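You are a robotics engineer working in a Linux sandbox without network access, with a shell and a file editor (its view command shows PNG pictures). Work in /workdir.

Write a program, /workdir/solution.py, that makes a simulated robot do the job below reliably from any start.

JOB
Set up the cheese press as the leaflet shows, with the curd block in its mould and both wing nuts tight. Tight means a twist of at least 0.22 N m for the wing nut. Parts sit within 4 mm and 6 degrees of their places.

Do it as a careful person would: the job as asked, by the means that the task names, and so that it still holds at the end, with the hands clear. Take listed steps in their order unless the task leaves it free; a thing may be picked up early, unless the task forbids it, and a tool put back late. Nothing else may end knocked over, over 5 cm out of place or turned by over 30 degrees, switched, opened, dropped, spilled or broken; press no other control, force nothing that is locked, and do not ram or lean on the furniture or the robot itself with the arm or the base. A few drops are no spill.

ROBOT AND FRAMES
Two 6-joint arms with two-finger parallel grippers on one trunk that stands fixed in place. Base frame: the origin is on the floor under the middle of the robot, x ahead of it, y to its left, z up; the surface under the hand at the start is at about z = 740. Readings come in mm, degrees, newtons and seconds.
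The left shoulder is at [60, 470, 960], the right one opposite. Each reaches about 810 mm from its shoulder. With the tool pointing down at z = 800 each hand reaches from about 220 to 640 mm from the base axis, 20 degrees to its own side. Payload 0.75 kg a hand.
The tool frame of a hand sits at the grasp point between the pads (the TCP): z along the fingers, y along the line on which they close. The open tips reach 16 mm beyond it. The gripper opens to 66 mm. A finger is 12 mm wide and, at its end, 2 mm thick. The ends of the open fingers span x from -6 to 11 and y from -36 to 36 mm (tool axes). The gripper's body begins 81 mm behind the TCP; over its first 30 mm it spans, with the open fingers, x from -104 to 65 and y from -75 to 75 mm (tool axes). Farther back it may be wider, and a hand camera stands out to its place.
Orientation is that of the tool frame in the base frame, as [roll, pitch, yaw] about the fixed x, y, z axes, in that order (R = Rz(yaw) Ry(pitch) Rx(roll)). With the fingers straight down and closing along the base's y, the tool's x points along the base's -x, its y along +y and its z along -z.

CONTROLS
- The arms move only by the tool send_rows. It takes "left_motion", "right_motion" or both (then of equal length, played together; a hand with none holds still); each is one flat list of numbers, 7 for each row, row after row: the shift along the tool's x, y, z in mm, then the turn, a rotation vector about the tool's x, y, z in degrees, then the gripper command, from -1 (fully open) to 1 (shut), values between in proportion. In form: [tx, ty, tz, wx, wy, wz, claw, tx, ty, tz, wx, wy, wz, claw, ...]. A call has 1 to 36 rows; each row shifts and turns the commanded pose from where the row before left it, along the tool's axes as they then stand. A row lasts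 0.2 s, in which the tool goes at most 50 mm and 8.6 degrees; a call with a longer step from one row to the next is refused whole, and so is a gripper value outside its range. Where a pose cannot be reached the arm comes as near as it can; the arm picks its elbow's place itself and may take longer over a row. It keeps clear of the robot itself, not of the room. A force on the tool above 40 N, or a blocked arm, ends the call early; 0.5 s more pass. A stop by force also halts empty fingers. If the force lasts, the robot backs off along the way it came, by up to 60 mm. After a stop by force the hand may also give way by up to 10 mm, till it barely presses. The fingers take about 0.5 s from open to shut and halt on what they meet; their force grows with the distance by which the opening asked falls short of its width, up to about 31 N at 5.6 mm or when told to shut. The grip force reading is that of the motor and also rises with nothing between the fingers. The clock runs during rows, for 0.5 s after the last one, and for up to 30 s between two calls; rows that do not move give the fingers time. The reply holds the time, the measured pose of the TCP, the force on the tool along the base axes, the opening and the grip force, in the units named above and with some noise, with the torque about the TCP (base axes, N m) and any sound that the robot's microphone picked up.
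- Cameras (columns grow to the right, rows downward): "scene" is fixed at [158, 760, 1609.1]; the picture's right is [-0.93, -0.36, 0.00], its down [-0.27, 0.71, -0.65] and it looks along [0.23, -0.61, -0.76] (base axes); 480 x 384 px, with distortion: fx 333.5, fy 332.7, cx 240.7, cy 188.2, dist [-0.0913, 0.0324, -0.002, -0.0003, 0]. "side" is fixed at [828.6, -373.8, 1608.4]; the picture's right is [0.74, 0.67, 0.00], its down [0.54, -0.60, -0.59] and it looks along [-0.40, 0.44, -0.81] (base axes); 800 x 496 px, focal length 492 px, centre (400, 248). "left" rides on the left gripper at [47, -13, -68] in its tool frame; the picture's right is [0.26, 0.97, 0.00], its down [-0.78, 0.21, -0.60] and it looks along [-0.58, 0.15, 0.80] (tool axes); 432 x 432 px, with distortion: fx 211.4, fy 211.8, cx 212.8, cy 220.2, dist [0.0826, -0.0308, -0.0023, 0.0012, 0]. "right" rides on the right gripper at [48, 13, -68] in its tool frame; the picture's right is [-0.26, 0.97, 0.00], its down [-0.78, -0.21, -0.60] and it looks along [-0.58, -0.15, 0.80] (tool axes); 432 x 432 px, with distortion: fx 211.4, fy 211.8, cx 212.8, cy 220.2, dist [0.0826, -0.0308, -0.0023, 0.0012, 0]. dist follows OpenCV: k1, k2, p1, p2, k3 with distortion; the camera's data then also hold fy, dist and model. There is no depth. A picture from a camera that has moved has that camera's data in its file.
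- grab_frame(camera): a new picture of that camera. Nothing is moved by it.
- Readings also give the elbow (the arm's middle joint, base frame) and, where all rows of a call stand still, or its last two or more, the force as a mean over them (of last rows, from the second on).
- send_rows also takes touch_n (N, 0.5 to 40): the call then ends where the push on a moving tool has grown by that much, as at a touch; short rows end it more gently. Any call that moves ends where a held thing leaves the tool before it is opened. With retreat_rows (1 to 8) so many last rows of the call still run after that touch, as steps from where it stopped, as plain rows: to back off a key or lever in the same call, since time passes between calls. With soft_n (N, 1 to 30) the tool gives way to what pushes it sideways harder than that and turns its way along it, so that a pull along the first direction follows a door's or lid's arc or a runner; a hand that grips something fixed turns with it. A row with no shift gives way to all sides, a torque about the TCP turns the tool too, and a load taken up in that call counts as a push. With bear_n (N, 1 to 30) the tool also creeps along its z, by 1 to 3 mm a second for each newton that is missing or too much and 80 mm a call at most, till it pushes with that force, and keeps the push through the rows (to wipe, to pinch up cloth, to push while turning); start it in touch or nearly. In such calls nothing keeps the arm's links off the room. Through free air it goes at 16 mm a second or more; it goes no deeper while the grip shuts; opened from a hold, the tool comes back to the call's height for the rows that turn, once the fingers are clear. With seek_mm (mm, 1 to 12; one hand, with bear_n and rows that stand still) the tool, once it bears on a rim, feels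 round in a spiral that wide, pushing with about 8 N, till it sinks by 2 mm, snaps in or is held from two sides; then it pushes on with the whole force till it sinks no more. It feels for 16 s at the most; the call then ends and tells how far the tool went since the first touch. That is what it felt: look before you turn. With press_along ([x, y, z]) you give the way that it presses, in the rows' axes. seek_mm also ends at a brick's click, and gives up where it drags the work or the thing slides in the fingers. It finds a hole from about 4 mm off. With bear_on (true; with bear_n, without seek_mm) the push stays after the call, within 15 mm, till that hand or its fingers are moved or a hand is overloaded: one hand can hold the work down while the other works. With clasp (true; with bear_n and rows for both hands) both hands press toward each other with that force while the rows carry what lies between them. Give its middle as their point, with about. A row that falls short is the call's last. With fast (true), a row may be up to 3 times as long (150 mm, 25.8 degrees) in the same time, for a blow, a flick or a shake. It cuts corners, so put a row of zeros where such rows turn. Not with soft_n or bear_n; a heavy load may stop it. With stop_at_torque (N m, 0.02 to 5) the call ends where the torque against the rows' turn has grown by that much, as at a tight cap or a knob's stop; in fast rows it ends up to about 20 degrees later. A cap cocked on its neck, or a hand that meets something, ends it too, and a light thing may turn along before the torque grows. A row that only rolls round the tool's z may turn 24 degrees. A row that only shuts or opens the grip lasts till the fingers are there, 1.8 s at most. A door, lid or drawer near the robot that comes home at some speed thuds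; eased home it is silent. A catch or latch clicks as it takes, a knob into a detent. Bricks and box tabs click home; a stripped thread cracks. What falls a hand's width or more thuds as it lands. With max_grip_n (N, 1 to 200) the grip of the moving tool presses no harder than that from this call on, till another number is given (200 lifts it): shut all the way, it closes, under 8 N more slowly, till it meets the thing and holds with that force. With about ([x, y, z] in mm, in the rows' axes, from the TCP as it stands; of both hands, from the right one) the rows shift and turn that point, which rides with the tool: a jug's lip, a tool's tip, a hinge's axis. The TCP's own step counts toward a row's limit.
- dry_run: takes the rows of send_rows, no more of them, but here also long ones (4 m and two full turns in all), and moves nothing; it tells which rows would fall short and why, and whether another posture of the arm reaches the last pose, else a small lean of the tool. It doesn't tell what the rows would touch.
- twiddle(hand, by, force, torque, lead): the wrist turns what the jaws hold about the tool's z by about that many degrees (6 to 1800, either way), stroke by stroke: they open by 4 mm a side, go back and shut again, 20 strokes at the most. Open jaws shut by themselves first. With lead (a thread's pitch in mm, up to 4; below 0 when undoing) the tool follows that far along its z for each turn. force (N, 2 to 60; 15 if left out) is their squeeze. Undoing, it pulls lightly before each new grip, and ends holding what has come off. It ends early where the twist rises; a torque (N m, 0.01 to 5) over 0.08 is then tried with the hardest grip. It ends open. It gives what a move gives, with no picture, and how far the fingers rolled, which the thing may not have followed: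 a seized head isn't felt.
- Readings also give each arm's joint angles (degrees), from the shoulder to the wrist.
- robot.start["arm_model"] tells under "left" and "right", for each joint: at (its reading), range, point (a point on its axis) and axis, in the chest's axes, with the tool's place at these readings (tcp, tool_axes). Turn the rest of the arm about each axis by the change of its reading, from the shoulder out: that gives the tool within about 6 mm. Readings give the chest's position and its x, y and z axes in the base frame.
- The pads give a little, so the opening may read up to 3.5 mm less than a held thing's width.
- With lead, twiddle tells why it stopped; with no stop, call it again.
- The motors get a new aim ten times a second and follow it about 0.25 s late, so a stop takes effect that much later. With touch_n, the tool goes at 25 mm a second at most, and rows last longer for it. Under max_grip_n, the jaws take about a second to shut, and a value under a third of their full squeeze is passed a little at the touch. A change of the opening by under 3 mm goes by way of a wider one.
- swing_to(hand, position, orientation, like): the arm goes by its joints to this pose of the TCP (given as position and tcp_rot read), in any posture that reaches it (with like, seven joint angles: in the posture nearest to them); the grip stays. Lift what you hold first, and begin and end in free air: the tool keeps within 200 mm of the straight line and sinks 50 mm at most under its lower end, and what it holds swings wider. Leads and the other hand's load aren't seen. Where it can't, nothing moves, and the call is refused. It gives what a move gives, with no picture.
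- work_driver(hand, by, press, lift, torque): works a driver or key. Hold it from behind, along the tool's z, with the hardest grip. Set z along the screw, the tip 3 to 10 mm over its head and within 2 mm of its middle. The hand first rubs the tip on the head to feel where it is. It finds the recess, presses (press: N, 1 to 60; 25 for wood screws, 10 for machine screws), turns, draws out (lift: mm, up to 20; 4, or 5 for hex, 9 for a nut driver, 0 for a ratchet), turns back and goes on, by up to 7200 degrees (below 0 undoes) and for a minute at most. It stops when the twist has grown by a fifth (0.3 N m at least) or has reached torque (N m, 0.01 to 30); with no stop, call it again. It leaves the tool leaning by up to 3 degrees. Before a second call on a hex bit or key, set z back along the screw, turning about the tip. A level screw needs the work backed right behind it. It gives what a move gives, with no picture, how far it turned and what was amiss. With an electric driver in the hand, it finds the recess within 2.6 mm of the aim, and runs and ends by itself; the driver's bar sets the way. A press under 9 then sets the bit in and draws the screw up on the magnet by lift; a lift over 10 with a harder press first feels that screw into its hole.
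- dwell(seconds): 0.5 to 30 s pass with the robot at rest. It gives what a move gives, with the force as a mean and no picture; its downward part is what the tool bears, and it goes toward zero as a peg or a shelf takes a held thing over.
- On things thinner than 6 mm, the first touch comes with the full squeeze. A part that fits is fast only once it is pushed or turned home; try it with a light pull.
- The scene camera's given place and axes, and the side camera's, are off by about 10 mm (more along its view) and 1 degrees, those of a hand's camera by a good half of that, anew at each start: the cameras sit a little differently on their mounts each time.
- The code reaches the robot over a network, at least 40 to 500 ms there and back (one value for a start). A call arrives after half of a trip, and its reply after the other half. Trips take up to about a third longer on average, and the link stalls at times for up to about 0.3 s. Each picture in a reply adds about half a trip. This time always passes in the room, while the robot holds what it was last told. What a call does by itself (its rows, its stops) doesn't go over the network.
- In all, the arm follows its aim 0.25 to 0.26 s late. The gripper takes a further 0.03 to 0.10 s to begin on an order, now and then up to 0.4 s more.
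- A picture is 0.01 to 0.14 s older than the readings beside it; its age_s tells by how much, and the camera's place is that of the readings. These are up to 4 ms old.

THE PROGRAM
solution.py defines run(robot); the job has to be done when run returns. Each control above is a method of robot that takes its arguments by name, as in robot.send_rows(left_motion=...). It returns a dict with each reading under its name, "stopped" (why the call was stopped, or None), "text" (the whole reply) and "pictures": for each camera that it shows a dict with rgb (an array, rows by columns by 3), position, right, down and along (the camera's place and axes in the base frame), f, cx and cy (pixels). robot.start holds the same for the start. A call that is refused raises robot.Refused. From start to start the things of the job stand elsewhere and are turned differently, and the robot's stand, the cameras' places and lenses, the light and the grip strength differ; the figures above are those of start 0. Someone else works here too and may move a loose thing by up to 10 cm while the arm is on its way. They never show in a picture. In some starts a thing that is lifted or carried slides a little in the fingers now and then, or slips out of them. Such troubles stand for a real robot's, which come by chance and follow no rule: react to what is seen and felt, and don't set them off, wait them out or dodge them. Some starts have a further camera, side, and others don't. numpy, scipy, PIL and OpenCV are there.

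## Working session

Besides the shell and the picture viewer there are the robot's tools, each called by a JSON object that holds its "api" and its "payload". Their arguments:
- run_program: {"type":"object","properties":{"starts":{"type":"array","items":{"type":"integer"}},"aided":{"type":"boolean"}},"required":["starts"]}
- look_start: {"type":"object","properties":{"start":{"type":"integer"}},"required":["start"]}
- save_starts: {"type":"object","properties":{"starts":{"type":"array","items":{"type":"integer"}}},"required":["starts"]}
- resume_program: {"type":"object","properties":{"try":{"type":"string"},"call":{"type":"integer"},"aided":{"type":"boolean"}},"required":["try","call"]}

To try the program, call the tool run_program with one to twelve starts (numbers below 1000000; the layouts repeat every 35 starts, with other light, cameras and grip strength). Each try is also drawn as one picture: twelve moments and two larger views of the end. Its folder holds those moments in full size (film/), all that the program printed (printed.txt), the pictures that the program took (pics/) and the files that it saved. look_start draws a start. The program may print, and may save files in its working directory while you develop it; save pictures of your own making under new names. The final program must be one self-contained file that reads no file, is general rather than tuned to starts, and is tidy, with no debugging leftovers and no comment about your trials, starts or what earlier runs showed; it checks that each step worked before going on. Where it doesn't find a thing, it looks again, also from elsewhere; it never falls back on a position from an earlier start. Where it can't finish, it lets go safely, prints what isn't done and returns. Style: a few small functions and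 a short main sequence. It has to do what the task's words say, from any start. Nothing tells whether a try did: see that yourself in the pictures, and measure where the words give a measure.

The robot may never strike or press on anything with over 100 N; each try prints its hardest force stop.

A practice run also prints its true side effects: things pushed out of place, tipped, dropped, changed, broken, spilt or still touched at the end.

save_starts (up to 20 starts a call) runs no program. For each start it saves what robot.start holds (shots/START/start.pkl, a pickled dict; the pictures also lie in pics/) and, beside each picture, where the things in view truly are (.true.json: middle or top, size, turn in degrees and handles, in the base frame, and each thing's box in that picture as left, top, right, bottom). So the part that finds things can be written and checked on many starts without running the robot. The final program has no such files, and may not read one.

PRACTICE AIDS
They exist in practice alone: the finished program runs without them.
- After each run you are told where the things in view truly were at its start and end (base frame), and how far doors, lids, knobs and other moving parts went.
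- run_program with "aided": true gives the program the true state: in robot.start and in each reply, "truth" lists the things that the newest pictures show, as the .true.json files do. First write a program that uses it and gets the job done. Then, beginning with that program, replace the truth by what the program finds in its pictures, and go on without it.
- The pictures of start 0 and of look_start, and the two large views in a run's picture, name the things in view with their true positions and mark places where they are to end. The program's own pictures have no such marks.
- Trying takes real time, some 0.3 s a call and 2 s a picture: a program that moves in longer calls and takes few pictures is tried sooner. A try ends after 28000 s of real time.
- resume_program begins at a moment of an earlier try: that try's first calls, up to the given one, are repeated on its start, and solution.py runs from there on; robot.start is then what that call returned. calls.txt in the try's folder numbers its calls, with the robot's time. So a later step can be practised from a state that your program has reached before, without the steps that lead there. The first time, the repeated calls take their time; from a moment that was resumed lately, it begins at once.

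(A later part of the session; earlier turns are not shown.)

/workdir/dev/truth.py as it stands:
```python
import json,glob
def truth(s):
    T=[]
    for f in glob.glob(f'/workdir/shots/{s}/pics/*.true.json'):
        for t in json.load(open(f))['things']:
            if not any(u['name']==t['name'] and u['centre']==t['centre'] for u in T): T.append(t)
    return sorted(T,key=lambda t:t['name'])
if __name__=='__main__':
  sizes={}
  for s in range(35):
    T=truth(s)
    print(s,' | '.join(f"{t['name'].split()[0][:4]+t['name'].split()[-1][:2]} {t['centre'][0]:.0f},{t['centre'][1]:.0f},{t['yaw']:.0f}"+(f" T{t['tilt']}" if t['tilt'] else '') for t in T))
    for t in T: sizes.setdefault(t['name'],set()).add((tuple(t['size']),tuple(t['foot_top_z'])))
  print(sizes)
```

View /workdir/start0/pics/000_scene.png

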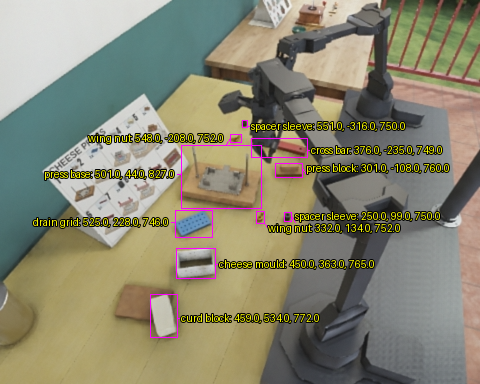

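View /workdir/start0/pics/000_side.png

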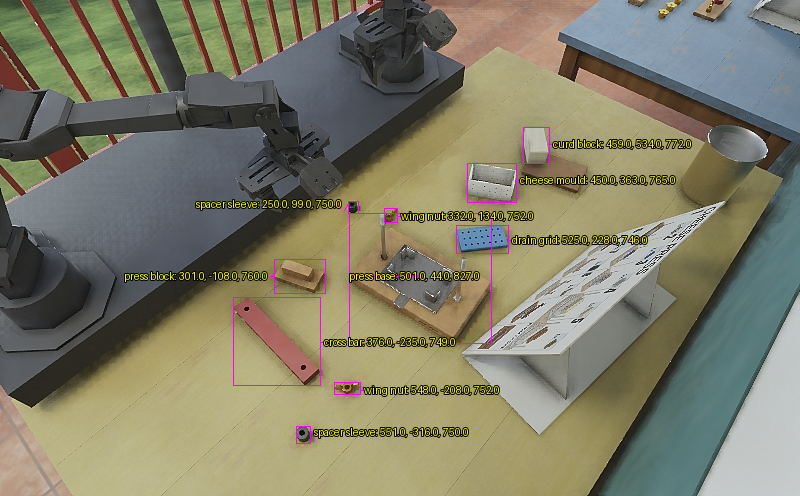

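```bash
cd /workdir; python3 dev/truth.py; cat runs/006_start0/printed.txt | cut -c1-260; python3 -c "
import pickle,pprint
d=pickle.load(open('shots/0/start.pkl','rb'))
pprint.pprint(d['arm_model'],width=200); print(d['text'][:3000]); print(d.keys())"
```

```text
0 cheemo 450,363,28 | crosba 376,-235,-2 | curdbl 459,534,130 | draigr 525,228,-131 | presba 501,44,8 | presbl 301,-108,-159 | spacsl 551,-316,72 | spacsl 250,99,-51 | wingnu 332,134,-102 | wingnu 548,-208,49
1 cheemo 338,112,94 | crosba 537,-326,80 | curdbl 474,330,-45 T10 | curdbo 525,400,-85 | draigr 602,253,87 | leafle 766,69,-87 | presba 516,17,63 | presbl 348,-283,33 | spacsl 390,-416,94 | spacsl 670,-278,-102 | wingnu 283,-3,107 | wingnu 315,-151,104
2 cheemo 440,251,-78 | crosba 340,-181,23 | curdbl 333,207,-42 | curdbo 470,370,-90 | draigr 553,245,-71 | presba 480,20,-90 | presbl 354,-337,-14 | spacsl 634,-334,-97 | spacsl 330,-70,72 | wingnu 609,53,-171 | wingnu 515,-265,-113
3 cheemo 472,255,68 | crosba 542,-196,172 | curdbl 571,462,162 T17 | curdbo 512,383,-83 | draigr 303,96,120 | presba 537,21,97 | presbl 412,-317,-6 | spacsl 285,-221,-63 | spacsl 593,-279,-113 | wingnu 384,-26,124 | wingnu 283,-139,137
4 cheemo 423,225,166 | crosba 602,-1,-86 | curdbl 494,482,1 T22 | draigr 305,23,-117 | presba 480,-18,-90 | presbl 476,-233,49 | spacsl 284,-150,-58 | spacsl 606,-325,-2 | wingnu 489,-363,24 | wingnu 328,-307,166
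5 cheemo 393,336,-63 | crosba 406,-370,8 | curdbl 588,407,105 | curdbo 552,429,-58 | draigr 524,239,78 | presba 321,78,-11 | presbl 377,-127,-92 | spacsl 510,41,100 | spacsl 458,-227,140 | wingnu 522,87,-177 | wingnu 460,-119,152
6 cheemo 409,237,111 | crosba 684,-293,-12 | curdbl 591,313,36 | curdbo 470,420,-90 | draigr 473,87,-141 | presba 400,-73,2 | presbl 333,95,-47 | spacsl 409,-324,98 | spacsl 278,-221,-66 | wingnu 579,-185,-148 | wingnu 456,-255,115
7 cheemo 395,318,28 | crosba 705,-195,91 | curdbl 536,288,30 T9 | curdbo 470,470,-90 | draigr 534,346,164 | leafle 720,193,-86 | presba 496,85,-94 | presbl 530,-289,14 | spacsl 408,-87,23 | spacsl 462,-164,89 | wingnu 346,199,-3 | wingnu 395,-190,66
8 cheemo 389,223,-177 | crosba 653,-451,74 | curdbl 434,375,-174 | curdbo 457,338,-73 | draigr 636,206,10 | presba 401,-17,-50 | presbl 526,-240,-12 | spacsl 630,-281,105 | spacsl 416,-260,116 | wingnu 597,-20,59 | wingnu 267,-309,76
9 cheemo 417,257,10 | crosba 414,-475,131 | curdbl 545,205,-139 | draigr 547,215,-112 | presba 428,-19,-44 | presbl 449,-232,-87 | spacsl 607,-57,118 | spacsl 388,-206,-129 | wingnu 561,-252,10 | wingnu 316,-233,12
10 cheemo 423,265,14 | crosba 611,55,56 | curdbl 477,406,62 | curdbo 426,428,-84 | draigr 605,319,-166 | presba 397,43,70 | presbl 332,-240,-119 | spacsl 510,-225,157 | spacsl 659,-129,92 | wingnu 561,-308,179 | wingnu 455,-211,40
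11 cheemo 386,116,179 | crosba 532,-322,-91 | curdbl 344,339,120 T12 | curdbo 364,276,-104 | draigr 533,165,-60 | presba 460,-61,-155 | presbl 351,-347,81 | spacsl 331,-492,-103 | spacsl 467,-431,-116 | wingnu 448,-368,33 | wingnu 593,-357,37
12 cheemo 339,142,19 | crosba 674,-306,-47 | curdbl 502,334,75 T15 | draigr 510,151,-70 | presba 338,-15,-174 | presbl 603,-59,89 | spacsl 372,-189,-82 | spacsl 402,-254,-150 | wingnu 426,-381,128 | wingnu 509,-221,56
13 cheemo 377,225,167 | crosba 589,-257,91 | curdbl 605,453,17 | draigr 541,289,-92 | presba 498,38,-94 | presbl 344,-20,-141 | spacsl 516,-163,148 | spacsl 447,-237,-140 | wingnu 677,-204,119 | wingnu 630,50,-101
14 cheemo 249,113,-81 | crosba 594,-241,-95 | curdbl 382,493,56 | draigr 562,267,-51 | presba 488,51,-166 | presbl 430,-159,-42 | spacsl 527,-354,-101 | spacsl 331,-282,80 | wingnu 312,-213,130 | wingnu 468,-264,-66
15 cheemo 246,191,-34 | crosba 578,-199,5 | curdbl 552,492,99 T19 | draigr 521,254,100 | presba 489,44,-92 | presbl 231,-116,-122 | spacsl 440,-399,180 | spacsl 330,-304,36 | wingnu 293,-5,139 | wingnu 499,-398,20
16 cheemo 641,81,102 | crosba 639,-170,95 | curdbl 316,344,-45 T9 | draigr 407,326,-173 | presba 436,149,177 | presbl 510,-310,-172 | spacsl 507,-127,-107 | spacsl 398,-330,134 | wingnu 424,-65,-140 | wingnu 428,11,11
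17 cheemo 331,238,34 | crosba 621,-57,-89 | curdbl 662,276,171 T7 | curdbo 470,370,-90 | draigr 590,237,-88 | presba 412,44,-14 | presbl 508,-158,-26 | spacsl 348,-198,26 | spacsl 652,-319,-46 | wingnu 405,-141,103 | wingnu 457,-324,-24
18 cheemo 446,168,-143 | crosba 674,-432,-47 | curdbl 641,159,164 T18 | draigr 651,237,84 | presba 407,-52,-121 | presbl 642,-100,-71 | spacsl 410,-337,49 | spacsl 300,-298,-94 | wingnu 367,-245,47 | wingnu 478,-295,175
19 cheemo 336,286,-66 | crosba 720,-172,-43 | curdbl 650,365,-154 | curdbo 570,470,-90 | draigr 611,346,-168 | presba 580,120,-90 | presbl 401,90,-124 | spacsl 422,-127,-150 | spacsl 454,-232,-54 | wingnu 576,-202,-73 | wingnu 700,211,-103
20 cheemo 317,120,-46 | crosba 501,-152,-165 | curdbl 519,403,10 | curdbo 560,387,-102 | draigr 589,241,168 | presba 521,40,-86 | presbl 640,-294,121 | spacsl 402,-320,96 | spacsl 361,-326,170 | wingnu 260,-134,56 | wingnu 369,6,8
21 cheemo 443,327,169 | crosba 622,-217,-116 | curdbl 378,464,-64 | curdbo 413,433,-87 | draigr 587,306,119 | leafle 771,138,-96 | presba 385,131,0 | presbl 287,-25,106 | spacsl 422,-114,-158 | spacsl 465,-212,-88 | wingnu 555,92,-71 | wingnu 517,-177,-87
22 cheemo 312,266,-82 | crosba 626,-122,-169 | curdbl 490,543,-43 T9 | curdbo 594,553,-74 | draigr 612,366,-99 | presba 548,136,-63 | presbl 330,-35,27 | spacsl 482,-205,-115 | spacsl 430,-220,172 | wingnu 346,150,-41 | wingnu 440,-278,126
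23 cheemo 442,261,-25 | crosba 649,-171,-93 | curdbl 666,450,154 T12 | draigr 606,128,90 | presba 377,25,-4 | presbl 382,-142,-44 | spacsl 575,-122,-18 | spacsl 539,-63,86 | wingnu 496,-259,30 | wingnu 440,-319,139
24 cheemo 258,199,107 | crosba 700,-174,-170 | curdbl 477,319,-72 | curdbo 470,470,-90 | draigr 588,311,-1 | leafle 769,158,-93 | presba 469,110,4 | presbl 354,-107,10 | spacsl 450,-42,-36 | spacsl 400,-30,2 | wingnu 472,-96,141 | wingnu 370,-254,-15
25 cheemo 305,134,-20 | crosba 578,-495,137 | curdbl 592,203,17 | curdbo 495,302,-101 | draigr 482,165,-100 | presba 480,-80,-90 | presbl 327,-131,178 | spacsl 611,-107,-123 | spacsl 270,-350,-76 | wingnu 389,-352,174 | wingnu 350,-409,58
26 cheemo 481,293,92 | crosba 656,-272,114 | curdbl 514,522,-69 T8 | curdbo 468,445,-106 | draigr 607,298,101 | presba 519,45,-78 | presbl 379,-344,-154 | spacsl 434,-199,-135 | spacsl 494,-174,164 | wingnu 335,92,-19 | wingnu 687,108,110
27 cheemo 522,324,-83 | crosba 659,-162,-75 | curdbl 631,323,-114 | curdbo 520,470,-90 | draigr 321,294,110 | presba 451,102,22 | presbl 282,-133,69 | spacsl 627,82,112 | spacsl 503,-180,28 | wingnu 376,-88,-11 | wingnu 568,-104,63
28 cheemo 307,201,-174 | crosba 371,-353,156 | curdbl 502,290,-81 | curdbo 520,420,-90 | draigr 604,279,-97 | presba 563,55,-89 | presbl 689,-160,-154 | spacsl 462,-124,35 | spacsl 516,-165,-175 | wingnu 414,-7,-168 | wingnu 374,-82,177
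29 cheemo 364,216,122 | crosba 648,-312,-91 | curdbl 605,194,92 | curdbo 520,370,-90 | draigr 586,198,-87 | presba 529,-9,96 | presbl 345,-45,143 | spacsl 467,-328,-159 | spacsl 544,-286,-69 | wingnu 506,-236,-17 | wingnu 686,-107,112
30 cheemo 440,301,22 | crosba 613,-193,-79 | curdbl 361,507,-48 T7 | curdbo 413,430,-71 | draigr 595,346,76 | presba 438,96,-101 | presbl 461,-185,58 | spacsl 264,-255,-26 | spacsl 336,-88,-93 | wingnu 580,148,-115 | wingnu 544,-186,-78
31 cheemo 295,238,-118 | crosba 696,-267,-61 | curdbl 526,236,-59 | curdbo 470,370,-90 | draigr 529,250,-101 | presba 405,62,178 | presbl 515,-185,-154 | spacsl 386,-165,66 | spacsl 488,-451,162 | wingnu 402,-260,-147 | wingnu 321,-115,-86
32 cheemo 438,176,-32 | crosba 744,-323,167 | curdbl 502,339,92 T15 | draigr 577,202,7 | presba 388,-29,145 | presbl 299,-360,-39 | spacsl 528,-312,-105 | spacsl 595,-294,-144 | wingnu 546,-392,-170 | wingnu 485,-205,-75
33 cheemo 413,269,-66 | crosba 422,-134,-2 | curdbl 662,367,93 T20 | draigr 632,158,-89 | presba 426,59,167 | presbl 343,-433,1 | spacsl 596,-287,83 | spacsl 239,-182,-154 | wingnu 499,-243,-77 | wingnu 434,-240,-44
34 cheemo 296,151,-49 | crosba 458,-217,161 | curdbl 367,382,65 T9 | draigr 573,196,171 | leafle 735,-88,-80 | presba 506,-21,-89 | presbl 415,-504,-118 | spacsl 292,-22,-104 | spacsl 343,-28,106 | wingnu 412,-386,74 | wingnu 276,-374,0
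{'cheese mould': {((104.0, 58.0, 50.0), (740.0, 790.0))}, 'cross bar': {((220.0, 36.0, 18.0), (740.0, 758.0))}, 'curd block': {((92.0, 46.0, 40.0), (740.0, 792.0)), ((92.0, 46.0, 40.0), (740.0, 794.0)), ((92.0, 46.0, 40.0), (740.0, 796.0)), ((92.0, 46.0, 40.0), (740.0, 780.0)), ((92.0, 46.0, 40.0), (740.0, 791.0)), ((92.0, 46.0, 40.0), (740.0, 793.0)), ((92.0, 46.0, 40.0), (740.0, 800.0)), ((92.0, 46.0, 40.0), (752.0, 792.0)), ((92.0, 46.0, 40.0), (740.0, 797.0))}, 'drain grid': {((104.0, 58.0, 12.0), (740.0, 752.0))}, 'press base': {((250.0, 150.0, 175.0), (740.0, 915.0))}, 'press block': {((94.0, 48.0, 40.0), (740.0, 780.0))}, 'spacer sleeve': {((22.0, 22.0, 20.0), (740.0, 760.0))}, 'wing nut': {((46.0, 18.0, 24.0), (740.0, 764.0))}, 'curd board': {((90.0, 140.0, 12.0), (740.0, 752.0))}, 'leaflet': {((420.0, 193.0, 265.0), (740.0, 1005.0))}}
left t 1.9 cmd [ 300.  400. 1000.] err [-3.5 -1.8 -0.8] [-0.1  0.3 -0.1] F [2.9, -1.1, 0.9] w 65.8 0.1 None []
right t 4.3 cmd [350. -60. 980.] err [-0.7  0.7 -7. ] [-1.   0.1  0.1] F [2.7, 3.6, 0.1] w 65.9 0.0 None []
right t 6.3 cmd [385.   0. 850.] err [ 3.1 -4.1  2.6] [-0.3 -0.1 -0. ] F [-2.4, -3.1, 0.5] w 65.9 0.0 None []
right t 8.4 cmd [408.  33. 850.] err [ 3.3 -3.6  2.6] [-0.1 -0.3 -0. ] F [-3.3, -5.4, 0.8] w 65.9 0.1 None []
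right t 11.0 cmd [408.  33. 850.] err [ 0.9 -1.6  2.9] [-0.3 -0.7  0.8] F [-4.2, -4.8, 0.3] w 8.5 30.6 None []
right t 13.3 cmd [402.  17. 850.] err [2.7 7.2 2.4] [ 0.6 -1.4  1.1] F [6.9, 10.8, 0.1] w 8.3 31.1 None []
[([497.0, 41.0, 827.0], 10.0, 0)]
right t 15.5 cmd [396.   1. 850.] err [ -1.1  -0.4 -11.5] [-1.1  0.7  0.1] F [-1.7, -1.9, -0.1] w 0.0 24.3 stopped in row 5 (right hand): the held thing left the tool; the commanded pose is now the measured one ['stopped in row 5 (right hand): the held thing l
[([494.0, 37.0, 827.0], 12.0, 0)]
right t 17.8 cmd [390. -15. 850.] err [ -2.7   1.7 -18.4] [-1.7  1.   0.3] F [3.3, 4.0, -1.7] w 0.0 24.3 None []
[([494.0, 37.0, 827.0], 12.0, 0)]
right t 20.0 cmd [384. -31. 850.] err [ -3.4   1.9 -17.1] [-1.8  0.8  0.4] F [3.4, 3.5, -1.2] w 0.0 24.3 None []
[([494.0, 37.0, 827.0], 12.0, 0)]
right t 22.3 cmd [378. -47. 850.] err [ -2.1   1.  -16.2] [-1.8  0.8  0.4] F [2.7, 3.8, -2.0] w 0.0 24.1 None []
[([494.0, 37.0, 827.0], 12.0, 0)]
right t 24.6 cmd [372. -63. 850.] err [ -2.4   2.1 -14.8] [-1.6  0.8  0.5] F [3.1, 3.7, -1.1] w 0.0 23.7 None []
[([494.0, 37.0, 827.0], 12.0, 0)]
right t 26.8 cmd [366. -79. 850.] err [ -2.9   1.7 -14.7] [-1.6  0.7  0.5] F [3.2, 3.8, -1.7] w 0.0 24.2 None []
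[([494.0, 37.0, 827.0], 12.0, 0)]
right t 29.1 cmd [360. -95. 850.] err [ -2.3   2.8 -12.9] [-1.5  0.7  0.5] F [2.1, 3.4, -2.0] w 0.0 24.4 None []
[([494.0, 37.0, 827.0], 12.0, 0)]
right t 31.8 cmd [360. -95. 850.] err [ -2.3   2.6 -12.6] [-1.4  0.8  0.7] F [1.8, 2.3, -1.8] w 65.9 0.0 None []
right t 33.0 cmd [ 340. -125.  880.] err [ -0.1   6.4 -12.3] [-1.1  0.5  0.7] F [3.0, 2.6, -2.4] w 65.9 0.0 None []
right t 34.5 cmd [ 340. -125. 1000.] err [ -3.2   3.6 -15.7] [-1.6  1.   0.6] F [0.9, 1.1, -2.4] w 65.9 0.0 None []
{'left': {'at': [49.85, 4.87, 0.0, 78.13, 0.15, 97.84, 49.66],
          'axis': [[0.0, 0.0, -1.0], [0.7644, 0.6448, 0.0], [0.0, 0.0, 0.0], [0.7644, 0.6448, 0.0], [-0.64, 0.7587, -0.1219], [0.7646, 0.6445, -0.0026], [0.0114, -0.0095, 0.9999]],
          'point': [[60.0, 470.0, -48.0], [60.0, 470.0, 0.0], [60.0, 470.0, 0.0], [114.7, 405.2, 293.9], [242.7, 253.5, 318.3], [306.7, 177.6, 330.4], [305.5, 178.6, 225.7]],
          'range': [[-175.0, 175.0], [-104.0, 70.0], [0.0, 0.0], [2.0, 178.0], [-175.0, 175.0], [-105.0, 126.0], [-175.0, 175.0]],
          'slides': [False, False, False, False, False, False, False],
          'tcp': [304.5, 179.5, 130.7],
          'tool_axes': [[-0.9999, 0.0029, 0.0107], [0.003, 1.0, 0.0094], [-0.0106, 0.0095, -0.9999]]},
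 'right': {'at': [53.61, 23.98, 0.0, 66.65, -0.1, 90.34, 53.3],
           'axis': [[0.0, 0.0, 1.0], [-0.805, 0.5933, 0.0], [0.0, 0.0, 0.0], [-0.805, 0.5933, 0.0], [0.5932, 0.8049, -0.011], [-0.805, 0.5933, -0.0017], [-0.0087, -0.0146, -0.9999]],
           'point': [[60.0, -470.0, -48.1], [60.0, -470.0, 0.0], [60.0, -470.0, 0.0], [164.6, -328.1, 249.9], [283.3, -167.1, 247.7], [342.6, -86.6, 246.6], [341.7, -88.1, 141.9]],
           'range': [[-175.0, 175.0], [-104.0, 70.0], [0.0, 0.0], [2.0, 178.0], [-175.0, 175.0], [-105.0, 126.0], [-175.0, 175.0]],
           'slides': [False, False, False, False, False, False, False],
           'tcp': [340.9, -89.5, 46.9],
           'tool_axes': [[-1.0, -0.0046, 0.0079], [-0.0047, 0.9999, -0.0145], [-0.0079, -0.0146, -0.9999]]}}
t: 0.0
left_position: [304.6, 179.5, 1090.7]
left_tcp_rot: [179.5, -0.6, 179.8]
left_wrist_force: [0.0, 0.0, -0.3]
left_wrist_torque: [0.01, 0.03, 0.01]
left_grip_width: 65.8
left_grasp_force: 0.0
left_joint angles: [49.9, 4.9, 0.0, 78.1, 0.2, 97.8, 49.7]
left_elbow: [116.4, 405.9, 1253.8]
right_position: [340.8, -89.7, 1006.9]
right_tcp_rot: [-179.2, -0.5, -179.7]
right_wrist_force: [-0.3, 0.9, -1.3]
right_wrist_torque: [-0.05, 0.02, -0.01]
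right_grip_width: 65.9
right_grasp_force: 0.1
right_joint angles: [53.6, 24.0, 0.0, 66.7, -0.1, 90.3, 53.3]
right_elbow: [166.5, -328.4, 1208.5]
chest position: [0.0, 0.0, 960.1]
chest axes: [[1.0, -0.0002, 0.0], [0.0002, 1.0, 0.0], [0.0, 0.0, 1.0]]
dict_keys(['stopped', 'text', 't', 'left_position', 'left_tcp_rot', 'left_wrist_force', 'left_wrist_torque', 'left_grip_width', 'left_grasp_force', 'left_joint angles', 'left_elbow', 'right_position', 'right_tcp_rot', 'right_wrist_force', 'right_wrist_torque', 'right_grip_width', 'right_grasp_force', 'right_joint angles', 'right_elbow', 'chest position', 'chest axes', 'pictures', 'arm_model'])
```

```bash
cd /workdir; python3 - <<'E'
import pickle,numpy as np
for s in range(0,35,2):
    d=pickle.load(open(f'shots/{s}/start.pkl','rb'))
    print(s,d['left_position'],d['left_tcp_rot'],d['right_position'],d['right_tcp_rot'],d['chest position'],d['chest axes'][0],d['arm_model']['left']['point'][1],d['pictures']['left']['f'],d['pictures']['scene']['position'])
E
mkdir -p src; cat > src/a_geometry.py <<'E'
"""Sets up the cheese press: grid, mould, curd, press block, cross bar, sleeves and wing nuts."""
import math

import cv2
import numpy as np
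from numpy.linalg import inv, norm
from scipy.optimize import least_squares
from scipy.spatial import ConvexHull
from scipy.spatial.transform import Rotation

TABLE = 740.0


# ---------------------------------------------------------------- poses (4 x 4, mm and degrees)

def shift(x=0.0, y=0.0, z=0.0):
    pose = np.eye(4)
    pose[:3, 3] = x, y, z
    return pose


def turn(axis, angle):
    i, j = {"x": (1, 2), "y": (2, 0), "z": (0, 1)}[axis]
    pose = np.eye(4)
    pose[i, i] = pose[j, j] = math.cos(math.radians(angle))
    pose[j, i] = math.sin(math.radians(angle))
    pose[i, j] = -pose[j, i]
    return pose


def frame(position, axes):
    pose = shift(*position)
    pose[:3, :3] = axes
    return pose


def twist(step):
    """The pose given by a shift and a rotation vector."""
    return frame(step[:3], cv2.Rodrigues(np.radians(step[3:]))[0])


def untwist(pose):
    return np.r_[pose[:3, 3], Rotation.from_matrix(pose[:3, :3]).as_rotvec(degrees=True)]


def apply(pose, points):
    return np.asarray(points) @ pose[:3, :3].T + pose[:3, 3]


def flat(x, y, yaw, z=TABLE):
    return shift(x, y, z) @ turn("z", yaw)


def heading(vector):
    return math.degrees(math.atan2(vector[1], vector[0]))


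def downward(lean=0.0):
    """Tool axes for fingers that point down, and by `lean` along x."""
    return turn("y", 180 - lean)

E
cat > src/d_arm0.py <<'E'
class Arm:
    def __init__(self, robot, side):
        self.robot, self.side = robot, side
        model = robot.start["arm_model"][side]
        chest = frame(robot.start["chest position"], np.transpose(robot.start["chest axes"]))
        joints = apply(chest, [model["point"][1], model["point"][3], model["point"][5], model["tcp"]])
        self.shoulder, self.links = joints[0], norm(np.diff(joints, axis=0), axis=1)
        self.offset = np.zeros(6)
        self.claw = -1.0
        self.read(robot.start)
        self.aim = self.joints.copy()

    def forward(self, q):
        upper, fore, hand = self.links
        return (shift(*self.shoulder) @ turn("z", q[0]) @ turn("y", q[1]) @ shift(upper) @ turn("y", q[2]) @ shift(fore)
                @ turn("x", q[3]) @ turn("y", q[4]) @ turn("x", q[5]) @ shift(hand) @ turn("y", 90))

    def inverse(self, pose):
        upper, fore, hand = self.links
        x, y, z = pose[:3, 3] - hand * pose[:3, 2] - self.shoulder
        span = math.hypot(x, y, z)
        bend = math.acos(min((span ** 2 - upper ** 2 - fore ** 2) / (2 * upper * fore), 1))
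        pitch = -math.asin(z / span) - math.atan2(fore * math.sin(bend), upper + fore * math.cos(bend))
        arm = np.degrees([math.atan2(y, x), pitch, bend])
        m = (turn("z", arm[0]) @ turn("y", arm[1] + arm[2])).T @ pose @ turn("y", -90)
        return np.r_[arm, np.degrees([math.atan2(m[1, 0], -m[2, 0]), math.acos(m[0, 0]), math.atan2(m[0, 1], m[0, 2])])]

    def read(self, reply):
        self.reply = reply
        axes = Rotation.from_euler("xyz", reply[self.side + "_tcp_rot"], degrees=True).as_matrix()
        self.joints = self.inverse(frame(reply[self.side + "_position"], axes))

    def send(self, aims, **options):
        rows = []
        for aim in aims:
            step = untwist(inv(self.forward(self.aim)) @ self.forward(aim))
            count = math.ceil(max(norm(step[:3]) / 40, norm(step[3:]) / 7, 0.1))
            poses = [self.forward(q) for q in np.linspace(self.aim, aim, count + 1)]
            rows += [[*untwist(inv(a) @ b).tolist(), self.claw] for a, b in zip(poses, poses[1:])]
            self.aim = np.array(aim)
        for i in range(0, len(rows), 36):
            self.read(self.robot.send_rows(**{self.side + "_motion": sum(rows[i:i + 36], [])}, **options))
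            if self.reply["stopped"]:
                print(self.reply['text'])
                self.aim = self.joints.copy()
                return False
        return True
E
cat > dev/e1.py <<'E'
import pickle
def run(robot):
    A={s:Arm(robot,s) for s in ('left','right')}; log=[]; srv=[]
    park=lambda a,m:a.send([a.inverse(flat(260,-480*m,0,1020)@downward())])
    for a,m in ((A['left'],-1),(A['right'],1)): park(a,m)
    for a,m in ((A['left'],-1),(A['right'],1)):
        for x,y,yaw,lean in ((290,-450,-15,0),(300,-220,0,-10),(280,-40,10,0),(420,-60,45,10),(460,-200,0,0),(480,-400,15,-10)):
            a.send([a.inverse(flat(x,y*m,yaw*m,995)@downward(lean))])
            g=robot.grab_frame(camera=a.side); log.append((a.side,a.joints,a.reply,g))
        if m==1:
            a.send([a.inverse(flat(370,-70,30,995)@downward(10))]); q0=a.aim.copy()
            for k in [0,.3,.6,.9,1.2,1.5,1.5,1.2,.9,.6,.3,0,-.3,-.6,-.9,-1.2,-1.5,-1.5,-1.2,-.9,-.6,-.3,0,.3,.6,.9,3,3,-3,-3]:
                a.send([q0+k*np.array([.6,1,1,1,1,1])]); srv.append((a.aim-q0,a.joints-q0,a.reply['right_wrist_force'],a.reply['right_wrist_torque'],a.reply['t']))
        park(a,m)
    sc=robot.grab_frame(camera='scene')
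    pickle.dump((robot.start,log,srv,sc),open('log.pkl','wb'))
E
cat src/a_geometry.py src/d_arm0.py dev/e1.py > solution.py
python3 - <<'E'
import pickle,numpy as np
exec(open('/workdir/solution.py').read())
class R: start=pickle.load(open('/workdir/shots/0/start.pkl','rb'))
for s in ('left','right'):
    a=Arm(R,s); print(a.joints.round(2),R.start[s+'_joint angles'],a.links,untwist(a.forward(a.joints)).round(2))
    q=np.array([20,-30,60,25,50,-100.]); print(a.inverse(a.forward(q)))
print(downward(20).round(2))
E
```

```text
0 [304.6, 179.5, 1090.7] [179.5, -0.6, 179.8] [340.8, -89.7, 1006.9] [-179.2, -0.5, -179.7] [0.0, 0.0, 960.1] [1.0, -0.0002, 0.0] [60.0, 470.0, 0.0] 211.4 [ 158.   760.  1609.1]
2 [338.0, 100.4, 985.1] [179.2, -0.6, 179.8] [351.9, -225.5, 1072.1] [-179.4, -0.6, -179.9] [0.1, -0.0, 960.0] [1.0, -0.0002, 0.0] [60.0, 470.0, 0.0] 211.4 [ 659.  -560.3 1611.3]
4 [350.1, 33.1, 1002.2] [179.2, -0.6, 179.8] [454.2, -362.5, 1009.8] [-179.6, -0.9, 180.0] [-0.0, 0.0, 960.0] [1.0, 0.0, 0.0] [60.0, 470.0, 0.0] 211.4 [ 722.6 -674.3 1382.6]
6 [343.9, 74.5, 963.4] [179.3, -0.6, 179.8] [410.9, -266.1, 1012.8] [-179.5, -0.7, -179.8] [-0.0, -0.2, 959.9] [1.0, -0.0002, 0.0] [60.0, 470.0, 0.0] 211.4 [ 841.3 -443.5 1667. ]
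8 [396.9, 126.1, 963.9] [179.3, -0.6, 179.8] [307.2, -173.5, 1058.8] [-179.6, -0.7, -179.8] [0.0, 0.2, 960.0] [1.0, -0.0002, 0.0] [60.0, 470.0, 0.0] 211.4 [ 121.1 -568.  1747.3]
10 [345.5, 68.0, 963.7] [179.4, -0.5, 179.7] [448.1, -322.8, 986.1] [-179.6, -0.7, -179.8] [-0.0, -0.0, 960.1] [1.0, -0.0002, 0.0] [60.0, 470.0, 0.0] 211.4 [ 288.  1041.6 1671.4]
12 [346.6, 61.8, 1018.9] [179.1, -0.5, 179.7] [443.8, -308.1, 1018.0] [-179.7, -0.9, -179.9] [-0.1, -0.2, 960.1] [1.0, 0.0, 0.0] [60.0, 470.0, 0.0] 211.4 [ 841.4 -764.4 1389.7]
14 [286.7, 30.3, 1053.0] [179.2, -0.4, 179.8] [346.6, -232.5, 1016.1] [-179.5, -0.6, -179.9] [0.2, 0.2, 959.9] [1.0, -0.0002, 0.0] [60.0, 470.0, 0.0] 211.4 [ 224.2 -775.  1394.6]
16 [336.8, 102.7, 1012.0] [179.3, -0.6, 179.8] [262.5, -120.8, 1079.8] [-179.2, -0.4, -179.8] [0.0, 0.0, 960.0] [1.0, 0.0, 0.0] [60.0, 470.0, 0.0] 211.4 [ 134.3 -626.2 1414.2]
18 [284.1, 50.9, 1050.0] [179.1, -0.4, 179.7] [406.0, -329.3, 1011.4] [-179.9, -0.8, -179.9] [-0.1, -0.1, 960.0] [1.0, 0.0, 0.0] [60.0, 470.0, 0.0] 211.4 [ 750.9 -671.1 1669.9]
20 [338.9, 96.8, 992.7] [179.2, -0.6, 179.8] [362.2, -207.6, 1039.5] [-179.5, -0.6, -179.7] [0.2, 0.0, 959.9] [1.0, -0.0002, 0.0] [60.0, 470.0, 0.0] 211.4 [ 851.4 -273.7 1691.6]
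22 [392.0, 238.3, 991.3] [179.7, -0.6, 179.9] [348.5, -46.7, 962.4] [-179.3, -0.6, -179.7] [-0.0, 0.1, 960.0] [1.0, 0.0, 0.0] [60.0, 470.0, 0.0] 211.4 [  53.4  872.7 1369.8]
24 [369.9, 192.5, 1019.9] [179.4, -0.7, 179.8] [336.3, -104.4, 1042.4] [-179.3, -0.7, -179.7] [-0.0, -0.2, 960.0] [1.0, 0.0, 0.0] [60.0, 470.0, 0.0] 211.4 [ 744.6  691.1 1534.6]
26 [328.6, 126.6, 1013.1] [179.3, -0.7, 179.8] [328.4, -127.4, 1036.6] [-179.4, -0.7, -179.7] [-0.1, -0.1, 959.8] [1.0, -0.0002, 0.0] [60.0, 470.0, 0.0] 211.4 [  64.9  877.7 1438.6]
28 [370.9, 191.7, 1031.1] [179.3, -0.7, 179.9] [332.0, -117.8, 999.7] [-179.3, -0.5, -179.8] [-0.2, -0.1, 959.9] [1.0, 0.0, 0.0] [60.0, 470.0, 0.0] 211.4 [ 217.9 -776.6 1349. ]
30 [382.0, 166.6, 988.1] [179.5, -0.6, 179.8] [328.3, -129.0, 1030.1] [-179.3, -0.6, -179.8] [0.0, 0.0, 960.1] [1.0, 0.0, 0.0] [60.0, 470.0, 0.0] 211.4 [-223.5  609.  2030.7]
32 [394.0, 610.8, 1028.0] [-179.4, -1.5, -179.9] [443.1, -339.9, 994.0] [-179.9, -0.7, -179.9] [0.1, 0.2, 960.0] [1.0, 0.0, 0.0] [60.0, 470.0, 0.0] 211.4 [ -35.3  806.3 2065.5]
34 [351.6, -3.3, 961.3] [179.1, -0.6, 179.6] [421.3, -424.8, 1016.8] [-179.9, -0.8, -179.9] [0.0, -0.0, 960.2] [1.0, -0.0002, 0.0] [60.0, 470.0, 0.0] 211.4 [ 710.4 -704.  1549.9]
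[-49.84 -73.95  66.99  -0.13  97.73 -49.66] [49.9, 4.9, 0.0, 78.1, 0.2, 97.8, 49.7] [305.88942494 299.99668923 199.72115562] [ 3.0460e+02  1.7950e+02  1.0907e+03 -3.2000e-01 -1.7940e+02 -7.8000e-01]
[  20.  -30.   60.   25.   50. -100.]
[ 5.358e+01 -5.485e+01  5.553e+01 -8.000e-02  9.026e+01  5.328e+01] [53.6, 24.0, 0.0, 66.7, -0.1, 90.3, 53.3] [305.82148591 300.02857131 199.72829044] [ 3.4080e+02 -8.9700e+01  1.0069e+03  4.8000e-01 -1.7950e+02  1.2600e+00]
[  20.  -30.   60.   25.   50. -100.]
[[-0.94  0.    0.34  0.  ]
 [ 0.    1.    0.    0.  ]
 [-0.34  0.   -0.94  0.  ]
 [ 0.    0.    0.    1.  ]]
```

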